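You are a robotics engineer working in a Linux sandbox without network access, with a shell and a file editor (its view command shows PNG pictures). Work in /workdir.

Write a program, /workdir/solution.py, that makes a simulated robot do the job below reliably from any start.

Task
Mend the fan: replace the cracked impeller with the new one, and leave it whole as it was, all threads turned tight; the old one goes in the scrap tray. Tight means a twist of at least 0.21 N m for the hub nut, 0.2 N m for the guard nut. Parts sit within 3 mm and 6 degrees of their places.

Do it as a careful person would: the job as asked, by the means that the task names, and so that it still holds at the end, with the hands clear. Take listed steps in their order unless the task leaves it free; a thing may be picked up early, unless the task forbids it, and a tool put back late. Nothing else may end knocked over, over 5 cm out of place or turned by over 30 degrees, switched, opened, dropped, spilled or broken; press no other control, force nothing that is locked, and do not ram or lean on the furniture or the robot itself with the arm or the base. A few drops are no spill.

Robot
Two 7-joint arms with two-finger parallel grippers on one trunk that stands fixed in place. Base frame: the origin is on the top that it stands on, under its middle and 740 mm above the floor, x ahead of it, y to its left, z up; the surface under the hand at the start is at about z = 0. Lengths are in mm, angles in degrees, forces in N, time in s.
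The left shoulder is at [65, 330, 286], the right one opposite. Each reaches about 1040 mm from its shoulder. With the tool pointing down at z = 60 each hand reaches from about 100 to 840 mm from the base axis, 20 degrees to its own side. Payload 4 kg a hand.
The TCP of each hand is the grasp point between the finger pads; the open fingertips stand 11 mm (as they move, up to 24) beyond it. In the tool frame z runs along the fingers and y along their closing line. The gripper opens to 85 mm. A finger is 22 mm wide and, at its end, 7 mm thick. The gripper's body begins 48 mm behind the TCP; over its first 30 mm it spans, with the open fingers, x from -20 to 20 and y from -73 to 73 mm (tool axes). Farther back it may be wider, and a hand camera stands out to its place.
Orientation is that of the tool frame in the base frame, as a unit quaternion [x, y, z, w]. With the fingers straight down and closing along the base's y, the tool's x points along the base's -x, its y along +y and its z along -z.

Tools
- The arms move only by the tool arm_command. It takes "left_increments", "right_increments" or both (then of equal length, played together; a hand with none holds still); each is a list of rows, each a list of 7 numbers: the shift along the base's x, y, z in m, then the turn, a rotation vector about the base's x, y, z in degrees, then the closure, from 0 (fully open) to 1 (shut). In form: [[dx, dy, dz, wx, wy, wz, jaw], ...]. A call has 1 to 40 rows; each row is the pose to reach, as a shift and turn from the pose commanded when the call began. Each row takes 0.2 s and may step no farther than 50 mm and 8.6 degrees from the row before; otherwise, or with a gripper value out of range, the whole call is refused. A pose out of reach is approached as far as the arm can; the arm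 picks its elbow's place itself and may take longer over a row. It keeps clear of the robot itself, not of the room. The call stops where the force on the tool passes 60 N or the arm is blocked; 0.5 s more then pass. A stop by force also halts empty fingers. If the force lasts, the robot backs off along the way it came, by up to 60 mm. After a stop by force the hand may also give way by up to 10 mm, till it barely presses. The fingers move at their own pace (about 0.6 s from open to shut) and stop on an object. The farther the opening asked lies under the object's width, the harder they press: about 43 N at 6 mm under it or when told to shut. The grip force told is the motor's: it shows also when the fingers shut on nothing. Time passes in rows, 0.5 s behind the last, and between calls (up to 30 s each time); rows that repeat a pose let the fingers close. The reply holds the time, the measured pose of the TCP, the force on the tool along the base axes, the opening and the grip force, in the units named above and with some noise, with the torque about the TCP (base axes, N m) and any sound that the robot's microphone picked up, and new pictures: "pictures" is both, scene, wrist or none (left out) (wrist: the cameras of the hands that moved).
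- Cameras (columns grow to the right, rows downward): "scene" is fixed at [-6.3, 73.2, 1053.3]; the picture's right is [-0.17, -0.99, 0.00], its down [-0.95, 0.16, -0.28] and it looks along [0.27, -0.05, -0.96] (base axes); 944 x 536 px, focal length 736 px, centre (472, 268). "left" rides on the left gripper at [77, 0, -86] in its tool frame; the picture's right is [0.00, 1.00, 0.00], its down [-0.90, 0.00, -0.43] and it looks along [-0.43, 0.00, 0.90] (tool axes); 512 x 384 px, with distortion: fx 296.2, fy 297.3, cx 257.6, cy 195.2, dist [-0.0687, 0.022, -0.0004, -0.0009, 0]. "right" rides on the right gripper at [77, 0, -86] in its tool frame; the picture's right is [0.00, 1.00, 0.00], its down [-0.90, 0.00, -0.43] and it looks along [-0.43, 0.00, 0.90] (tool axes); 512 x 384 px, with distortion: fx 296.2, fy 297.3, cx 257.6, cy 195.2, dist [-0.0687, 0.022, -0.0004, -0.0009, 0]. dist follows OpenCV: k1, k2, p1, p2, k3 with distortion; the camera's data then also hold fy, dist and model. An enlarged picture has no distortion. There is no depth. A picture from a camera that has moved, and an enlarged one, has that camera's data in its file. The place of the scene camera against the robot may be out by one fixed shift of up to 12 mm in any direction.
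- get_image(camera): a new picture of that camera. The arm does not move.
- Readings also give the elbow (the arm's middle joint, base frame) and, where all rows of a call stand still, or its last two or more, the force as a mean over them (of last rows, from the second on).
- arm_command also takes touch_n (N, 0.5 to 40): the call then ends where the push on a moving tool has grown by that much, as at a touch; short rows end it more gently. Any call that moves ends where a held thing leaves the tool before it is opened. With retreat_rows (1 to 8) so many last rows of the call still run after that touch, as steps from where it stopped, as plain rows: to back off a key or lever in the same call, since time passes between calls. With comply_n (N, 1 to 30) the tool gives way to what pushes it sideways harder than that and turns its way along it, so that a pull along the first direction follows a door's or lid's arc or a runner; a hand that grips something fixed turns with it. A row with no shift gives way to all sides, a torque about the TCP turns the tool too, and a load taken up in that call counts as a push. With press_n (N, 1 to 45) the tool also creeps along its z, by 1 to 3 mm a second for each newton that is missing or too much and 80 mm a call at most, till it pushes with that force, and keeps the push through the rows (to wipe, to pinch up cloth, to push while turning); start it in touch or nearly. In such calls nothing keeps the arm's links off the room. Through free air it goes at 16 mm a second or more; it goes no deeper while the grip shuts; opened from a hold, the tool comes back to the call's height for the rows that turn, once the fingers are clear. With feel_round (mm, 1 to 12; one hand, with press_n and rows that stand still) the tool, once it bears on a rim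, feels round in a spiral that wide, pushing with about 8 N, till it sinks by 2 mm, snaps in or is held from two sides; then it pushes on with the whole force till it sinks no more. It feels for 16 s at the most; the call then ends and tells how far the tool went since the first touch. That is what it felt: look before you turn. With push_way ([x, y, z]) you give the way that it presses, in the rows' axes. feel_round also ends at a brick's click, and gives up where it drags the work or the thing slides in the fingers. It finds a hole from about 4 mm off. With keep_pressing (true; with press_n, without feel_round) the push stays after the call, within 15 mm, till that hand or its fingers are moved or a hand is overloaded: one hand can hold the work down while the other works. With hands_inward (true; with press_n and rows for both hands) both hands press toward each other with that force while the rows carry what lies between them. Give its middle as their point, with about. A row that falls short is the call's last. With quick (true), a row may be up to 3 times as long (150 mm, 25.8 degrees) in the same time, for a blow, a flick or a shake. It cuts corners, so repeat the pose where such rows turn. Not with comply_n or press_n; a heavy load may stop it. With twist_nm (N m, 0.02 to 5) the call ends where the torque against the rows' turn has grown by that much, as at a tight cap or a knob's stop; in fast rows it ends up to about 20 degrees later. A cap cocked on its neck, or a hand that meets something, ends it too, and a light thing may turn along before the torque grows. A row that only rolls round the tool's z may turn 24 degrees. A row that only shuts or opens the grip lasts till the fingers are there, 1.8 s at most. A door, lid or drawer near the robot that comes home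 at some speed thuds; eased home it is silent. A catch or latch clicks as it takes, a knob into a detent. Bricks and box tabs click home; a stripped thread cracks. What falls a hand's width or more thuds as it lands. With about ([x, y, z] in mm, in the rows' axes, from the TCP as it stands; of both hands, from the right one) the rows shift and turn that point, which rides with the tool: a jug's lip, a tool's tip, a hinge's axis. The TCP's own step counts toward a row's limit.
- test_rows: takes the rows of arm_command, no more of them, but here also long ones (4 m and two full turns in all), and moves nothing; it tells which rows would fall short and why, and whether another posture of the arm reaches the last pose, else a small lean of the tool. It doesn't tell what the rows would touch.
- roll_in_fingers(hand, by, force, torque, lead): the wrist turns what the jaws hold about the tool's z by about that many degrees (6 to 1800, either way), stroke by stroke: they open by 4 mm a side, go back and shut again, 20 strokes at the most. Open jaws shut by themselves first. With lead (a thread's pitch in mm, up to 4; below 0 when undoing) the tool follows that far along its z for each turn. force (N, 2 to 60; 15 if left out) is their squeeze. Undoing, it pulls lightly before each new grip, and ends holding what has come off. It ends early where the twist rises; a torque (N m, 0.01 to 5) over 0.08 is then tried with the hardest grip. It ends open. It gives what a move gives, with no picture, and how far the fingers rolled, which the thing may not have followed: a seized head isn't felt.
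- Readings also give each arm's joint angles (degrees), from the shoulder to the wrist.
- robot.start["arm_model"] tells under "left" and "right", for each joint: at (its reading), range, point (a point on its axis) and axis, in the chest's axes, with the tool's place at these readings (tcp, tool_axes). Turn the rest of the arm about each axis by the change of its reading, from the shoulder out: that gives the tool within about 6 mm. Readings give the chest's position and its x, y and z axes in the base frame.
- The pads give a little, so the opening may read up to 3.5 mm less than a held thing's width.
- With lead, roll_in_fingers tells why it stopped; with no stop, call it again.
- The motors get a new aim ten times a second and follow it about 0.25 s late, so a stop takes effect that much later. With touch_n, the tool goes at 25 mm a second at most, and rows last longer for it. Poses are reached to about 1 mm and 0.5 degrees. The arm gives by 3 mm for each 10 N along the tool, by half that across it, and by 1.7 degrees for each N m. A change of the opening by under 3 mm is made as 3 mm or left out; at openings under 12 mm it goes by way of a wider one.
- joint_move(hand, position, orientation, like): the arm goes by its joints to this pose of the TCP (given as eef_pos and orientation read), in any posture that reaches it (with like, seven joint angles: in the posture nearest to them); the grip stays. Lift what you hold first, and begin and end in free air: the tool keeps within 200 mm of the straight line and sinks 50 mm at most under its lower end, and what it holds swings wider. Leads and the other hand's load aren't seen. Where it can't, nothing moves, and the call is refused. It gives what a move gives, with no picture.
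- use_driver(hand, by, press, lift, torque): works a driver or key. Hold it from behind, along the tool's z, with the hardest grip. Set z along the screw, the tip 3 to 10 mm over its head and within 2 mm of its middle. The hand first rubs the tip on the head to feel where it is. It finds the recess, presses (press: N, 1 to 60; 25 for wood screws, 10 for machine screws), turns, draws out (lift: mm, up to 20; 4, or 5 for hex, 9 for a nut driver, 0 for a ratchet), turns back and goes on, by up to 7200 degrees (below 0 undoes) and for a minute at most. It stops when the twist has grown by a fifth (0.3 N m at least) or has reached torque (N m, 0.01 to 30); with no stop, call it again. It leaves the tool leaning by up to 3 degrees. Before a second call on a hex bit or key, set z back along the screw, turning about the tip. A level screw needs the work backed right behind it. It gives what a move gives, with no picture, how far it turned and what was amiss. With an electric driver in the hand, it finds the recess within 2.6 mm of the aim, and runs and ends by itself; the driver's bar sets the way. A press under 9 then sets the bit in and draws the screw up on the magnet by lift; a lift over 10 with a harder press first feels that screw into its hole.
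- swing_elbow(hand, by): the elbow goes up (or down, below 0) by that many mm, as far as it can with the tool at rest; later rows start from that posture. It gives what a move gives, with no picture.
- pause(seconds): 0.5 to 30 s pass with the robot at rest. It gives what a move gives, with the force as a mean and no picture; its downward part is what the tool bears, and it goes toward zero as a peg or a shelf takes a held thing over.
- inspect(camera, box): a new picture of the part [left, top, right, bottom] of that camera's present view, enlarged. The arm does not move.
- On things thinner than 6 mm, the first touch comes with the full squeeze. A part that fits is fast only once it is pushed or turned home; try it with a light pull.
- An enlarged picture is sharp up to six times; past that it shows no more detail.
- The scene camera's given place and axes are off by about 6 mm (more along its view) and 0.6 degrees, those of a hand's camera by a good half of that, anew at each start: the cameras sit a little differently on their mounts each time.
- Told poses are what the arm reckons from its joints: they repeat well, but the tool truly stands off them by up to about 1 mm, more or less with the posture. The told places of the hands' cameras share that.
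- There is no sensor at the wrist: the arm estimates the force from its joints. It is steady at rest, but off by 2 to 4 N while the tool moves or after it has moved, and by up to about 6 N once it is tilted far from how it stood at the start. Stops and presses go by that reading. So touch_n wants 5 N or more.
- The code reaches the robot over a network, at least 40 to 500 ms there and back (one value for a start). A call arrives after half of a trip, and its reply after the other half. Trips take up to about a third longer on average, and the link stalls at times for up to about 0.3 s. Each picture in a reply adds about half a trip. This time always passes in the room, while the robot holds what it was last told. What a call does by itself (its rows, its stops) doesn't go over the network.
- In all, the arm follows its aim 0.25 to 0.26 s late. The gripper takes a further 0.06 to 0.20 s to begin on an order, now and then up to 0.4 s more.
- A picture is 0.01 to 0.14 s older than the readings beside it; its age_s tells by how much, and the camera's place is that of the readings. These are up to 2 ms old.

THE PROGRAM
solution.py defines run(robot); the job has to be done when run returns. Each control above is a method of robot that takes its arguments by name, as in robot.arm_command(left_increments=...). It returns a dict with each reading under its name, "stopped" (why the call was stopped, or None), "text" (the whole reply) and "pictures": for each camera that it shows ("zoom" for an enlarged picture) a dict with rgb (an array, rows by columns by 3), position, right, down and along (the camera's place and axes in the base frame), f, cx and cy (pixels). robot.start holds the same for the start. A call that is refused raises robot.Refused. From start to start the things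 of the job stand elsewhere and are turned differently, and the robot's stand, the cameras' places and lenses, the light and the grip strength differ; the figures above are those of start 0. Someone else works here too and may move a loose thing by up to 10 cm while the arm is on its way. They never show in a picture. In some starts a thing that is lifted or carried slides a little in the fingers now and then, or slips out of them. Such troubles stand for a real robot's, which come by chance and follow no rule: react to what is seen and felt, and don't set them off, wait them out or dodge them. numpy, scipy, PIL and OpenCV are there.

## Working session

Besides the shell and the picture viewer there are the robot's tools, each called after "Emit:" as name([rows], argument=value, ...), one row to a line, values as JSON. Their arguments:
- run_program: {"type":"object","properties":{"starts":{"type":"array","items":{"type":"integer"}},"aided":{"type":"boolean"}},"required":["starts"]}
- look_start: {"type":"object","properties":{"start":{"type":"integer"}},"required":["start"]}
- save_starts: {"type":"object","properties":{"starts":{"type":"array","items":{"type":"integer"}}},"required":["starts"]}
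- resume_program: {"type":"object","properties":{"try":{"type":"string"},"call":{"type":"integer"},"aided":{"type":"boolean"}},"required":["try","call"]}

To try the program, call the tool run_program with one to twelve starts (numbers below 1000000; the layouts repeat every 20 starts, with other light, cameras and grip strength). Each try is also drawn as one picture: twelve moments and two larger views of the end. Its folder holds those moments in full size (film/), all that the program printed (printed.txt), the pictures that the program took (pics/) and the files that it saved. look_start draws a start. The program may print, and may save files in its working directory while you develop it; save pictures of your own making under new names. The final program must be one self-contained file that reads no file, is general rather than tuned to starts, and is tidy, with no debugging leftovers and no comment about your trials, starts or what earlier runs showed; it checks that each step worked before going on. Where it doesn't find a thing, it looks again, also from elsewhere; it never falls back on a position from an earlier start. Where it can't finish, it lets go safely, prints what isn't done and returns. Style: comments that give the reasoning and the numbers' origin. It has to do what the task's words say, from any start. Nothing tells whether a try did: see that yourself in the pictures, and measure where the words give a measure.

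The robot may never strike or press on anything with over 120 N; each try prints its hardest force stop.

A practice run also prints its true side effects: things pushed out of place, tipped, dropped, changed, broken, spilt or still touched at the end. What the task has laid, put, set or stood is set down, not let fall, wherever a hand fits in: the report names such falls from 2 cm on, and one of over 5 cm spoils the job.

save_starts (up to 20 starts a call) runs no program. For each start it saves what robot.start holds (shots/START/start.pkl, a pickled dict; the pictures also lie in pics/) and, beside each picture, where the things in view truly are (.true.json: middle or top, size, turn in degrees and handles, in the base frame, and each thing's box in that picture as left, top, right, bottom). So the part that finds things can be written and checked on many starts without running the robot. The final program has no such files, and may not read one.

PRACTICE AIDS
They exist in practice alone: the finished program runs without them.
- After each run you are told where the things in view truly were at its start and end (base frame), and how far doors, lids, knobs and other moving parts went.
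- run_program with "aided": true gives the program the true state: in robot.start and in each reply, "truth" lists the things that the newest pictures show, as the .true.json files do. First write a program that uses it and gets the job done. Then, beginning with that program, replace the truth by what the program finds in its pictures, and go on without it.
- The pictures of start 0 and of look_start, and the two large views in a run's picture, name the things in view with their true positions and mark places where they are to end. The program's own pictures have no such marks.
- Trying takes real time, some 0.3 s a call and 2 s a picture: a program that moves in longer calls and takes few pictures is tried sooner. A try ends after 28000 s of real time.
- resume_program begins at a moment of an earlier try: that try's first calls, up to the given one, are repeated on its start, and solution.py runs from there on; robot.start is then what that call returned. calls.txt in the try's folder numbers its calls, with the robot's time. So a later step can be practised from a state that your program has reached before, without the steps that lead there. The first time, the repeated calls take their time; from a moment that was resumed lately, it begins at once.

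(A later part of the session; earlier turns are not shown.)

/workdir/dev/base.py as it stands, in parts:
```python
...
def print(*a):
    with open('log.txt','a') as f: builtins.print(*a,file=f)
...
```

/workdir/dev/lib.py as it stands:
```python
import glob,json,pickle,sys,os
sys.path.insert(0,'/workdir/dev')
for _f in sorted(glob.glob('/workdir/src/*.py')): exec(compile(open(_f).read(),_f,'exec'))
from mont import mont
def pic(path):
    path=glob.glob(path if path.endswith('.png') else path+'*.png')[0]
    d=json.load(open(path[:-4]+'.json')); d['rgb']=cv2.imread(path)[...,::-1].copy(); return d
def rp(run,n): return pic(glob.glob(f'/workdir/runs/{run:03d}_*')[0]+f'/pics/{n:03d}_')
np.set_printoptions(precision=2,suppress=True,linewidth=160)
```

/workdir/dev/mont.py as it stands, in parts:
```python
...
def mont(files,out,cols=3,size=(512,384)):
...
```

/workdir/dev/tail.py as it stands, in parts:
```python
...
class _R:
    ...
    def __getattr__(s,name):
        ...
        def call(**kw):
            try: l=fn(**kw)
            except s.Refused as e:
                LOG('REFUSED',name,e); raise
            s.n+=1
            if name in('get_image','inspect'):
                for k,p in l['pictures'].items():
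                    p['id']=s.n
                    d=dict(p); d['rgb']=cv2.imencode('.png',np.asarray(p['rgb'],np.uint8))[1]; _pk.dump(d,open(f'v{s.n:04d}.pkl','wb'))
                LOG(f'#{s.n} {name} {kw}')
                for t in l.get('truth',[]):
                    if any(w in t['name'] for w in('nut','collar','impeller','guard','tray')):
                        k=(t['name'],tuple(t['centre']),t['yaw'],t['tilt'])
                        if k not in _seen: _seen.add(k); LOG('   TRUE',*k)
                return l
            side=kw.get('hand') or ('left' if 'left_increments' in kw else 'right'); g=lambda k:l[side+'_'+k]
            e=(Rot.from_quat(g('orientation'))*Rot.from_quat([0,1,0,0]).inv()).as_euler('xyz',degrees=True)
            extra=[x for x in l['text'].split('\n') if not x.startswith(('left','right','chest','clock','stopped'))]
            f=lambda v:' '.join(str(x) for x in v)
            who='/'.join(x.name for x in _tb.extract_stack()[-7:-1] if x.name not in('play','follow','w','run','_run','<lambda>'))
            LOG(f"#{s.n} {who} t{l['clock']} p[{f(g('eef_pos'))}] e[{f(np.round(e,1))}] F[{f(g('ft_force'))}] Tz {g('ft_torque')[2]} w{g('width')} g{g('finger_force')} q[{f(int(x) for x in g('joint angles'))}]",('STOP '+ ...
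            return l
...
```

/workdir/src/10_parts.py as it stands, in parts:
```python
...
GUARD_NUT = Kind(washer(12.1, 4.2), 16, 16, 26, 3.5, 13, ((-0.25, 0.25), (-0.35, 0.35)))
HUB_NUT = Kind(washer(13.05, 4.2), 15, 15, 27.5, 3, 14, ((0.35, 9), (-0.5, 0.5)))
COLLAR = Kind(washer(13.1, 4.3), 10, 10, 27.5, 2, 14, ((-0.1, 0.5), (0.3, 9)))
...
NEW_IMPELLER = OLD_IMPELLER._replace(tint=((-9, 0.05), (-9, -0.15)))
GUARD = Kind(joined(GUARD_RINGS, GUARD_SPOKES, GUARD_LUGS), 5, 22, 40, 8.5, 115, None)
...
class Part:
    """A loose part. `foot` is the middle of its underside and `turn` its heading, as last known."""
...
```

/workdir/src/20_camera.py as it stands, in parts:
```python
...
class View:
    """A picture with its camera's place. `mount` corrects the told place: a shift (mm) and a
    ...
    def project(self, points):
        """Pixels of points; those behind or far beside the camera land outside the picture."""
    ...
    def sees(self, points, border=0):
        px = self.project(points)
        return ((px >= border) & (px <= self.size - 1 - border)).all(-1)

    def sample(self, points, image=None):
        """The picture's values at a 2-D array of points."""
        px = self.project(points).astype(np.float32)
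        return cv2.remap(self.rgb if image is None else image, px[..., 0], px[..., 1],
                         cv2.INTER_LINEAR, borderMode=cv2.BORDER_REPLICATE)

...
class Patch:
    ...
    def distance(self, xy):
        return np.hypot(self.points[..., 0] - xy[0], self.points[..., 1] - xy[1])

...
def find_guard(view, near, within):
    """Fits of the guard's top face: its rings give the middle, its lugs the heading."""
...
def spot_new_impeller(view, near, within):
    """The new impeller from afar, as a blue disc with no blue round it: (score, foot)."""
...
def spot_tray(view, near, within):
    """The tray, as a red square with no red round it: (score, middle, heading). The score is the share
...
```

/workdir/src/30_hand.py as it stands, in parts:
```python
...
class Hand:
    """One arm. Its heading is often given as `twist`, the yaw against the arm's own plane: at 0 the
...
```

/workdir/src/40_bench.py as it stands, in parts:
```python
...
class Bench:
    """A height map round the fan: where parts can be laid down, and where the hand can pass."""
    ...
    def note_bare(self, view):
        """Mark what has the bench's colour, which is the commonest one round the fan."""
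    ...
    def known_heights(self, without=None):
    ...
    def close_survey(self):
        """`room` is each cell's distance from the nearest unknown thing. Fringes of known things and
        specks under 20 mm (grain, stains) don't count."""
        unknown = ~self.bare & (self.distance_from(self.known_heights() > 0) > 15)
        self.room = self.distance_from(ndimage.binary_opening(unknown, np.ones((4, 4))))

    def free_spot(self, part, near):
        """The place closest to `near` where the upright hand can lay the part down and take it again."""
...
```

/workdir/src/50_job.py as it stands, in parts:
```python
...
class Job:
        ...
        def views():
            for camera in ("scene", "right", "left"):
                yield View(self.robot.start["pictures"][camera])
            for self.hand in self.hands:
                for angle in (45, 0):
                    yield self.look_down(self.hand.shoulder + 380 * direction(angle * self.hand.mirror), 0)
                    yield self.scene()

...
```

```bash
cd /workdir && cat dev/p8.py; cat dev/p7.py; ls runs/009_start2 | head; cut -c1-200 runs/009_start2/log.txt | tail -50
```

```text
def run(robot):
    a=Arm(robot,'right'); a.jaw=1
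    X,Y=325,-20
    a.move(width=42)
    a.move([X,Y,230])
    jm(a,[X,Y,230],0)
    a.move([X,Y,99],hold=1)
    spin(a,-150,42,per=14)
    undo(robot,a,'hub nut',28)
    put2(robot,a,(200,-150),26,15,28,'hub nut')
    jm(a,[X,Y,170],0); a.move([X,Y,140],hold=1); robot.get_image(camera='right'); zoom(robot,a,[X,Y,72],30)
    a.move([X,Y,88],step=5,touch_n=8)
    a.move(width=0,hold=1)
    put2(robot,a,(450,-230),25,10,28,'clamp collar')
    jm(a,[X,Y,170],0); a.move([X,Y,140],width=54,hold=1); robot.get_image(camera='right'); zoom(robot,a,[X,Y,62],40)
    a.move([X,Y,60],step=4,touch_n=6)
    a.move(a.p+[0,0,3])
    a.move(width=0,hold=1)
    T(robot,'cracked impeller')
    put2(robot,a,(272,234),a.p[2]-30,32,42,'cracked impeller')
    jm(a,[X,Y,170],0); a.move([X,Y,140],width=54,hold=1); robot.get_image(camera='right'); zoom(robot,a,[X,Y,62],40)
    a.move([X,Y,170]); jm(a,[301,-285,170],0); a.move([301,-285,100],hold=1);  T(robot,'new impeller'); zoom(robot,a,[301,-285,20],40)
def run(robot):
    a=Arm(robot,'right'); b=Arm(robot,'left')
    b.move([300,620,420])
    X,Y=325,-20
    for xy in [(X+30,Y+180),(X+30,Y),(X+80,Y-300)]:
        go(a,[*xy,400],60,25,hold=2); robot.get_image(camera='right')
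    robot.get_image(camera='scene')
    go(a,[X,Y-100,250],0,width=50)
    for y,spot in ((Y-100,(150,-50)),(Y+100,(150,50))):
        for q in (120,0,-150):
            go(a,[X,y,180],q,hold=2); robot.get_image(camera='right'); zoom(robot,a,[X,y,121])
        a.move([X,y,132],width=38,hold=1)
        undo(robot,a,'guard nut',26)
        put(robot,a,spot,27,16,26,'guard nut')
    a.move([X,Y,200],down(),width=55,hold=1); robot.get_image(camera='right'); zoom(robot,a,[X,Y-100,110]);zoom(robot,a,[X,Y,115])
    a.move([X,Y,131],step=5,touch_n=8)
    a.move(width=0,hold=2); T(robot,'fan guard')
    put(robot,a,(490,-410),31,22,40,'fan guard')
    go(a,[X,Y,170],0,width=42,hold=1); robot.get_image(camera='right'); zoom(robot,a,[X,Y,75],40); zoom(robot,a,[X,Y-100,105],20)
    go(a,[X,Y,170],-150)
    a.move([X,Y,99],step=5,touch_n=8)
    rows(a,[(0,0,0)],'grip')
    spin(a,60,0,per=10);T(robot,'hub nut','cracked impeller','clamp collar')
calls.txt
film
film.png
log.txt
pics
printed.txt
solution.py
spin t453.0 p[324.9 -19.8 106.9] e[-0.0 -0.1 19.7] F[3.2 0.2 1.2] Tz -0.08 w27.1 g39.9 q[20 36 -43 109 33 47 118]  
pull t454.1 p[324.9 -19.7 109.1] e[-0.0 -0.1 19.5] F[3.6 0.5 1.4] Tz 0.11 w27.1 g39.7 q[20 36 -43 109 33 47 118]  
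strokes 8
   TRUE hub nut [325.0, -20.0, 90.0] -147.0 0 [83.0, 98.0]
move t457.4 p[324.6 -19.9 169.4] e[-0.0 -0.1 19.5] F[2.5 0.6 -0.6] Tz -0.1 w27.1 g39.6 q[16 30 -47 104 26 56 124]  
move t458.4 p[324.6 -19.9 169.4] e[-0.0 -0.1 19.5] F[2.5 0.6 -0.6] Tz -0.11 w27.1 g39.8 q[16 30 -47 104 26 56 124]  
joint_move t465.5 p[200.0 -149.6 169.6] e[0.1 -0.1 -127.8] F[0.5 2.0 0.7] Tz 0.11 w27.1 g40.3 q[41 1 -10 134 0 43 0]  
move t468.9 p[200.1 -149.8 51.1] e[0.1 -0.2 -127.8] F[1.5 1.8 0.7] Tz 0.12 w27.1 g39.9 q[37 25 -19 144 37 13 -39]  
   TRUE hub nut [201.0, -150.0, 34.0] 67.0 0 [26.0, 41.0]
move t472.5 p[200.6 -149.0 25.1] e[0.1 0.1 -127.8] F[4.3 1.3 0.4] Tz 0.05 w27.1 g40.2 q[4 73 -86 145 83 74 -96] stopped in row 10 (right hand): the force on the tool changed by as much as was asked; t
move t474.8 p[199.9 -149.6 24.7] e[0.1 -0.1 -127.7] F[4.34 1.37 0.15] Tz 0.09 w43.2 g0.0 q[5 72 -85 145 83 73 -96]  
move t476.8 p[199.5 -150.8 75.4] e[0.1 0.1 -127.8] F[3.9 1.3 0.7] Tz 0.08 w43.2 g0.1 q[1 65 -95 142 70 74 -90]  
   TRUE hub nut [201.0, -149.0, 8.0] 67.0 0 [0.0, 15.0]
move t478.5 p[199.4 -151.5 169.5] e[0.1 0.2 -127.8] F[0.7 1.3 1.3] Tz -0.07 w43.2 g0.1 q[-6 57 -112 133 51 81 -78]  
joint_move t484.3 p[325.5 -19.7 170.2] e[0.2 -0.1 -130.5] F[1.1 0.9 2.0] Tz -0.08 w43.2 g0.0 q[48 22 -1 105 0 51 0]  
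move t485.5 p[325.3 -20.0 139.3] e[0.2 -0.2 -130.4] F[3.5 0.7 1.0] Tz 0.08 w43.2 g0.0 q[48 25 -1 108 1 46 0]  
move t488.9 p[324.8 -20.0 88.0] e[0.1 -0.0 -130.4] F[2.1 2.0 1.4] Tz 0.03 w43.2 g0.0 q[48 31 -1 111 1 37 -1]  
move t490.5 p[324.9 -19.9 87.9] e[0.2 -0.1 -130.4] F[2.0 2.0 1.37] Tz 0.03 w27.7 g40.2 q[48 31 -1 111 1 37 -1]  
move t493.6 p[325.2 -19.9 147.9] e[0.2 -0.1 -130.5] F[2.0 0.7 0.5] Tz -0.17 w27.7 g39.8 q[48 24 -1 107 1 47 -1]  
move t494.5 p[325.6 -19.9 170.0] e[0.2 -0.1 -130.5] F[2.5 0.0 0.8] Tz -0.06 w27.7 g39.8 q[47 22 -2 105 1 51 -1]  
joint_move t496.9 p[450.3 -229.8 169.7] e[0.2 0.1 -165.6] F[0.5 1.5 0.9] Tz 0.07 w27.7 g39.5 q[14 21 0 106 0 51 0]  
move t498.3 p[450.2 -229.5 49.4] e[0.2 0.1 -165.5] F[1.5 0.9 1.0] Tz 0.17 w27.7 g39.6 q[14 35 0 114 0 30 0]  
   TRUE clamp collar [450.0, -230.0, 29.0] -125.0 0 [23.0, 34.0]
move t501.6 p[450.4 -229.6 26.0] e[0.2 0.1 -165.5] F[1.9 -0.7 3.2] Tz 0.0 w27.1 g39.7 q[14 38 0 115 0 26 0] stopped in row 10 (right hand): the force on the tool changed by as much as was asked; the c
move t502.9 p[450.4 -229.6 25.9] e[0.2 0.1 -165.5] F[2.15 -0.54 2.76] Tz 0.01 w43.2 g0.1 q[14 38 0 115 0 26 0]  
move t504.2 p[449.3 -230.2 75.1] e[0.3 0.2 -165.5] F[1.6 2.6 1.5] Tz -0.05 w43.2 g0.0 q[14 31 0 113 0 34 0]  
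   TRUE clamp collar [450.0, -230.0, 5.0] -125.0 0 [0.0, 10.0]
move t506.1 p[450.1 -230.7 170.6] e[0.0 0.0 -165.6] F[3.9 1.0 0.4] Tz -0.03 w43.2 g0.0 q[14 21 0 106 0 51 0]  
joint_move t508.4 p[324.6 -19.3 169.9] e[0.2 -0.2 -130.5] F[2.4 0.8 0.9] Tz 0.03 w43.2 g0.0 q[48 22 -1 105 0 51 0]  
move t509.5 p[325.4 -19.9 139.3] e[0.1 -0.2 -130.5] F[2.9 3.5 1.5] Tz 0.28 w54.5 g0.2 q[48 25 -1 108 0 46 0]  
move t514.6 p[325.1 -19.3 71.0] e[0.0 -0.3 -130.5] F[2.4 3.2 2.0] Tz 0.07 w54.5 g0.2 q[48 33 -1 112 1 35 -1] stopped in row 20 (right hand): the force on the tool changed by as much as was asked; the 
move t515.5 p[325.8 -19.9 74.2] e[0.1 -0.0 -130.5] F[3.8 3.3 1.6] Tz 0.02 w54.5 g0.0 q[48 32 -1 111 1 35 -1]  
move t517.5 p[325.8 -19.4 74.8] e[0.1 -0.0 -130.5] F[3.64 3.18 3.46] Tz 0.08 w37.3 g39.7 q[48 32 -1 111 1 35 -1]  
   TRUE cracked impeller [326.0, -22.0, 48.0] -90.0 0 [34.0, 62.0]
move t520.8 p[325.7 -19.8 134.2] e[0.1 -0.0 -130.5] F[2.6 -1.3 1.0] Tz -0.07 w37.3 g39.5 q[47 26 -1 108 1 45 -1]  
move t521.8 p[325.5 -19.8 170.0] e[0.1 -0.0 -130.5] F[1.9 1.5 0.4] Tz 0.04 w37.3 g39.1 q[47 22 -2 105 1 51 -1]  
joint_move t524.8 p[271.8 234.3 169.5] e[0.0 -0.2 -110.6] F[2.5 2.5 0.7] Tz 0.15 w37.3 g39.5 q[68 46 -1 61 1 72 0]  
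move t526.2 p[271.9 234.2 68.9] e[0.0 -0.2 -110.6] F[3.5 0.2 0.5] Tz 0.11 w37.3 g39.5 q[68 52 -1 68 1 59 0]  
   TRUE cracked impeller [273.0, 231.0, 42.0] -70.0 0 [28.0, 56.0]
move t529.6 p[272.1 233.8 44.9] e[0.1 -0.2 -110.5] F[1.6 0.9 1.7] Tz 0.02 w37.3 g39.7 q[68 54 -1 69 1 56 0] stopped in row 10 (right hand): the force on the tool changed by as much as was asked; the c
move t531.0 p[272.1 233.8 44.9] e[0.1 -0.2 -110.6] F[1.66 1.01 1.62] Tz 0.01 w57.1 g0.0 q[68 54 -1 69 1 56 0]  
move t532.3 p[272.1 234.8 94.2] e[0.1 0.1 -110.6] F[2.1 1.6 1.2] Tz 0.04 w57.1 g0.0 q[68 50 -1 67 1 61 -1]  
   TRUE cracked impeller [273.0, 231.0, 18.0] -69.0 0 [4.0, 32.0]
move t533.9 p[271.6 234.3 169.9] e[0.1 0.2 -110.6] F[0.8 1.1 0.1] Tz -0.03 w57.1 g0.1 q[68 46 -2 62 1 71 -1]  
joint_move t536.7 p[325.2 -20.3 170.1] e[-0.1 0.2 -130.3] F[1.3 2.2 0.9] Tz 0.17 w57.1 g0.1 q[48 22 -1 105 0 51 0]  
move t537.8 p[324.8 -19.9 139.8] e[-0.1 0.0 -130.3] F[1.6 0.4 1.3] Tz 0.02 w54.5 g0.0 q[48 25 -1 108 0 46 0]  
move t539.1 p[325.3 -20.3 169.8] e[-0.1 0.2 -130.3] F[4.3 1.4 0.2] Tz 0.12 w54.5 g0.1 q[48 22 -1 106 0 51 0]  
joint_move t541.7 p[300.8 -285.7 170.5] e[-0.2 0.1 -169.4] F[1.4 2.6 0.1] Tz 0.1 w54.5 g0.1 q[11 3 1 132 0 43 1]  
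move t543.0 p[300.6 -285.2 100.1] e[-0.2 0.0 -169.2] F[0.9 1.4 0.1] Tz 0.0 w54.5 g0.1 q[11 14 1 139 -1 25 2]  
   TRUE new impeller [301.0, -285.0, 14.0] -35.0 0 [0.0, 28.0]
```

```bash
cd /workdir && for s in 0 4 9 13; do grep "== find_round" runs/010_start$s/log.txt | sed 's/.* s\([01]\.[0-9]*\) .*/\1/' | tr '\n' ' '; echo; done; grep -n -i "pause" dev/p*.py dev/base.py | head
```

```text
0.976 0.979 0.967 0.969 0.968 0.969 0.969 0.968 
1.012 1.027 1.019 1.023 1.019 1.019 1.019 1.020 
1.033 1.029 1.035 1.034 1.038 1.038 1.033 1.035 
1.040 1.052 1.054 1.052 1.056 1.050 1.053 1.053 
dev/p2.py:17:    a.call('pause',seconds=0.5)
dev/p6.py:2:    tz=[a.g('ft_torque')[2]]+[robot.pause(seconds=0.5)['right_ft_torque'][2] for _ in range(2)]
```

```bash
cd /workdir && cat >> dev/lib.py <<'E'
def vp(run,n):
    d=pickle.load(open(f'/workdir/runs/{run}/v{n:04d}.pkl','rb')); d['rgb']=cv2.imdecode(d['rgb'],1); return d
def vids(run): return sorted(int(os.path.basename(f)[1:5]) for f in glob.glob(f'/workdir/runs/{run}/v*.pkl'))
class FakeRobot:
    def __init__(s,n): s.start=pickle.load(open(f'/workdir/shots/{n%20}/start.pkl','rb'))
E
cat > dev/t4.py <<'E'
from lib import *
outs=[]
for run in sys.argv[1:]:
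    n=int(run.split('start')[1]); r=FakeRobot(n); hand=Hand(r,'right')
    ids=vids(run); views=[View(vp(run,i)) for i in ids[:4]]
    rough=find_guard(View(r.start['pictures']['scene']),np.array([350.,0,105]),850)[0]
    guard=(find_guard(views[1],rough.middle,60) or [rough])[0]
    b=Bench(guard.middle,guard.turn,hand)
    for v in views[:3]: b.note_bare(v)
    sc,foot=max((spot_new_impeller(v,b.fan,550) for v in views),key=lambda i:i[0])
    sc,b.tray,b.tray_turn=max((spot_tray(v,b.fan,500) for v in views),key=lambda i:i[0])
    new=Part('new',NEW_IMPELLER,foot); b.parts=[new]; b.close_survey()
    for name,k in (('n1',GUARD_NUT),('n2',GUARD_NUT),('g',GUARD),('h',HUB_NUT),('c',COLLAR),('relay',NEW_IMPELLER)):
        p=Part(name,k,b.fan) if name!='relay' else new
        try:
            s=b.free_spot(p,b.fan)
            if name=='relay': p=Part(name,k,s)
            p.foot=s; b.parts.append(p)
        except Stuck as e: print(run,e)
    h=b.known_heights()
    im=np.zeros(h.shape+(3,),np.uint8)
    for v in views[:3][::-1]:
        m=v.sees(b.patch.points)&(v.project(b.patch.points)[...,1]<235); im[m]=v.sample(b.patch.points)[m]
    im[b.room==0]=im[b.room==0]//2+np.array([0,0,100],np.uint8); im[h>0]=im[h>0]//2+np.array([0,110,0],np.uint8)
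    d=b.patch.distance(hand.shoulder); im[np.abs(d-278)<3]=255; im[np.abs(d-665)<3]=255
    im=np.ascontiguousarray(im.transpose(1,0,2)[::-1,::-1,::-1])[40:230]
    im=cv2.resize(im,None,fx=2,fy=2); cv2.putText(im,str(n),(5,20),0,0.7,(255,255,255),2)
    f=f'/workdir/tmp/b{n}.png'; cv2.imwrite(f,im); outs.append(f)
os.system(f'python3 /workdir/dev/mont.py {2 if len(outs)<5 else 3} 520 '+' '.join(outs))
E
cd dev && time python3 t4.py 010_start0 010_start4 010_start9 010_start13; cat mont.py
```

```text
import sys,cv2,numpy as np,os
def mont(files,out,cols=3,size=(512,384)):
    ims=[]
    for f in files:
        im=cv2.imread(f) if isinstance(f,str) else f
        s=min(size[0]/im.shape[1],size[1]/im.shape[0])
        im=cv2.resize(im,None,fx=s,fy=s,interpolation=cv2.INTER_AREA if s<1 else cv2.INTER_CUBIC)
        c=np.zeros((size[1],size[0],3),np.uint8); c[:im.shape[0],:im.shape[1]]=im[:size[1],:size[0]]
        if isinstance(f,str): cv2.putText(c,f.split('/')[-3][:12]+' '+os.path.basename(f)[:-4] if f.count('/')>=2 else f,(4,14),0,0.45,(0,255,0),1)
        ims.append(c)
    while len(ims)%cols: ims.append(ims[0]*0)
    cv2.imwrite(out,np.vstack([np.hstack(ims[i:i+cols]) for i in range(0,len(ims),cols)]))
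if __name__=='__main__':
    w=int(sys.argv[2]); mont(sys.argv[3:],'tmp/m.jpg',int(sys.argv[1]),(w,w*3//4))
real	0m11.875s
user	0m11.018s
sys	0m1.082s
```

View /workdir/tmp/m.jpg

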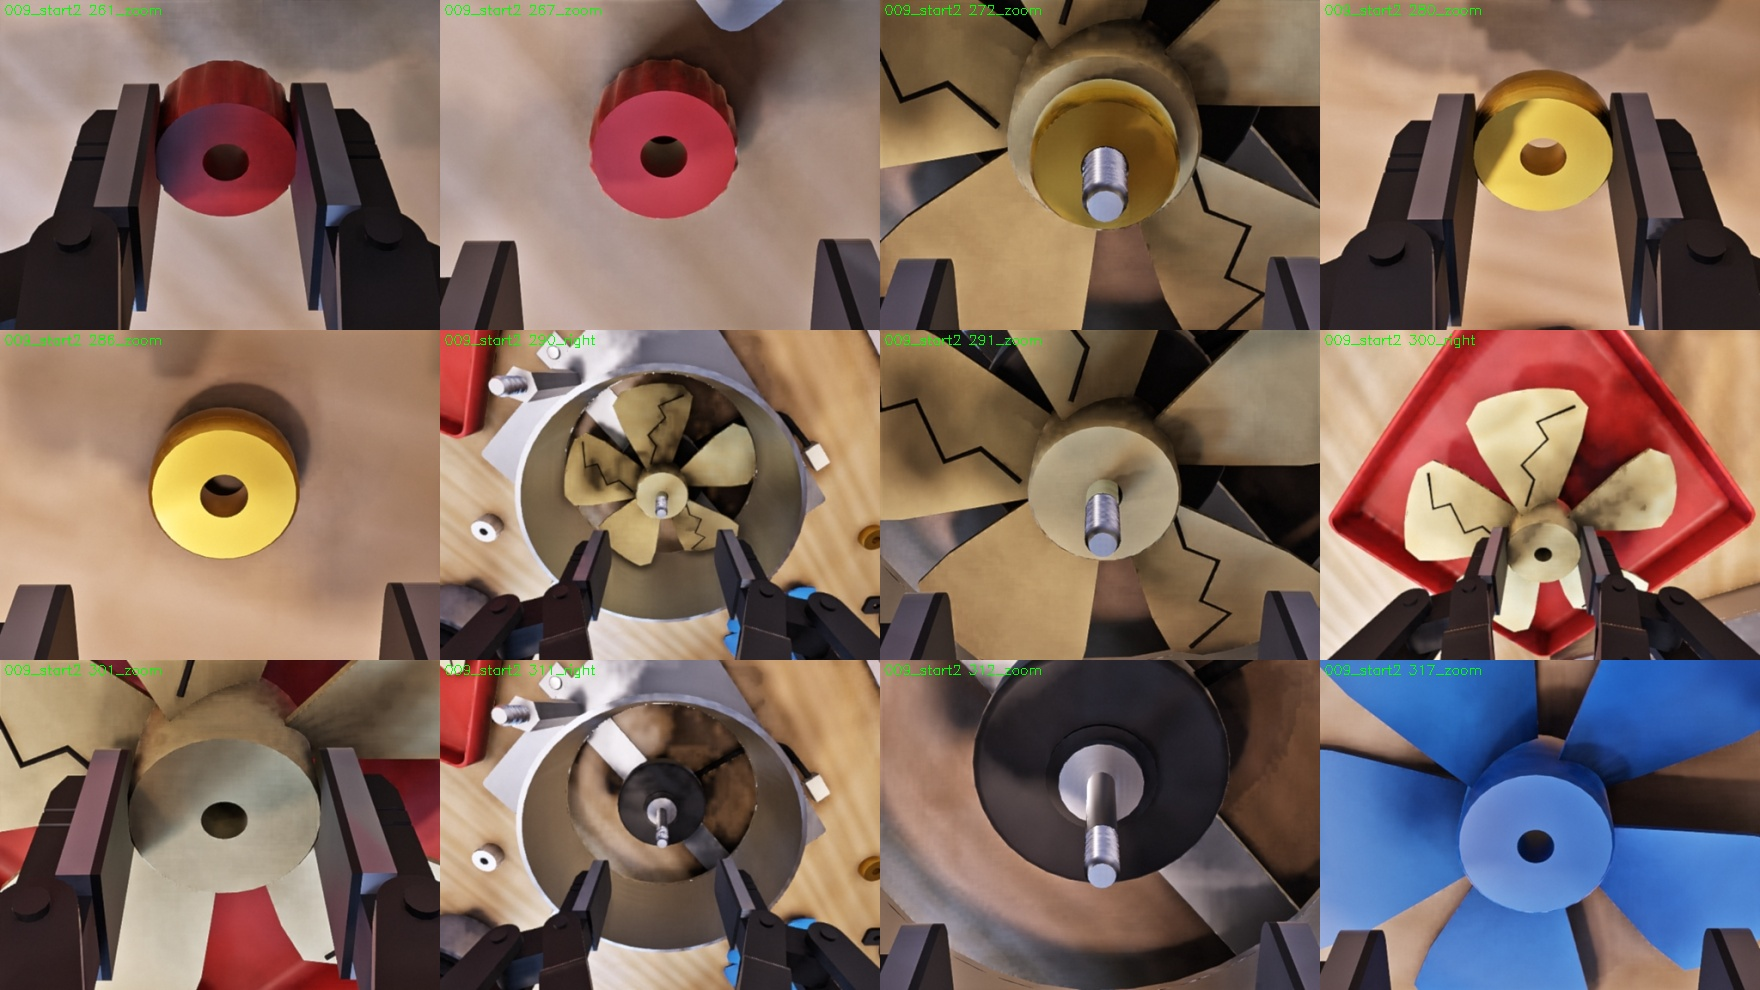

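```bash
cd /workdir && sed -i "s#'tmp/m.jpg'#'/workdir/tmp/m.jpg'#" dev/mont.py && python3 dev/mont.py 2 560 tmp/b0.png tmp/b4.png tmp/b9.png tmp/b13.png
```

```text
(no output)
```

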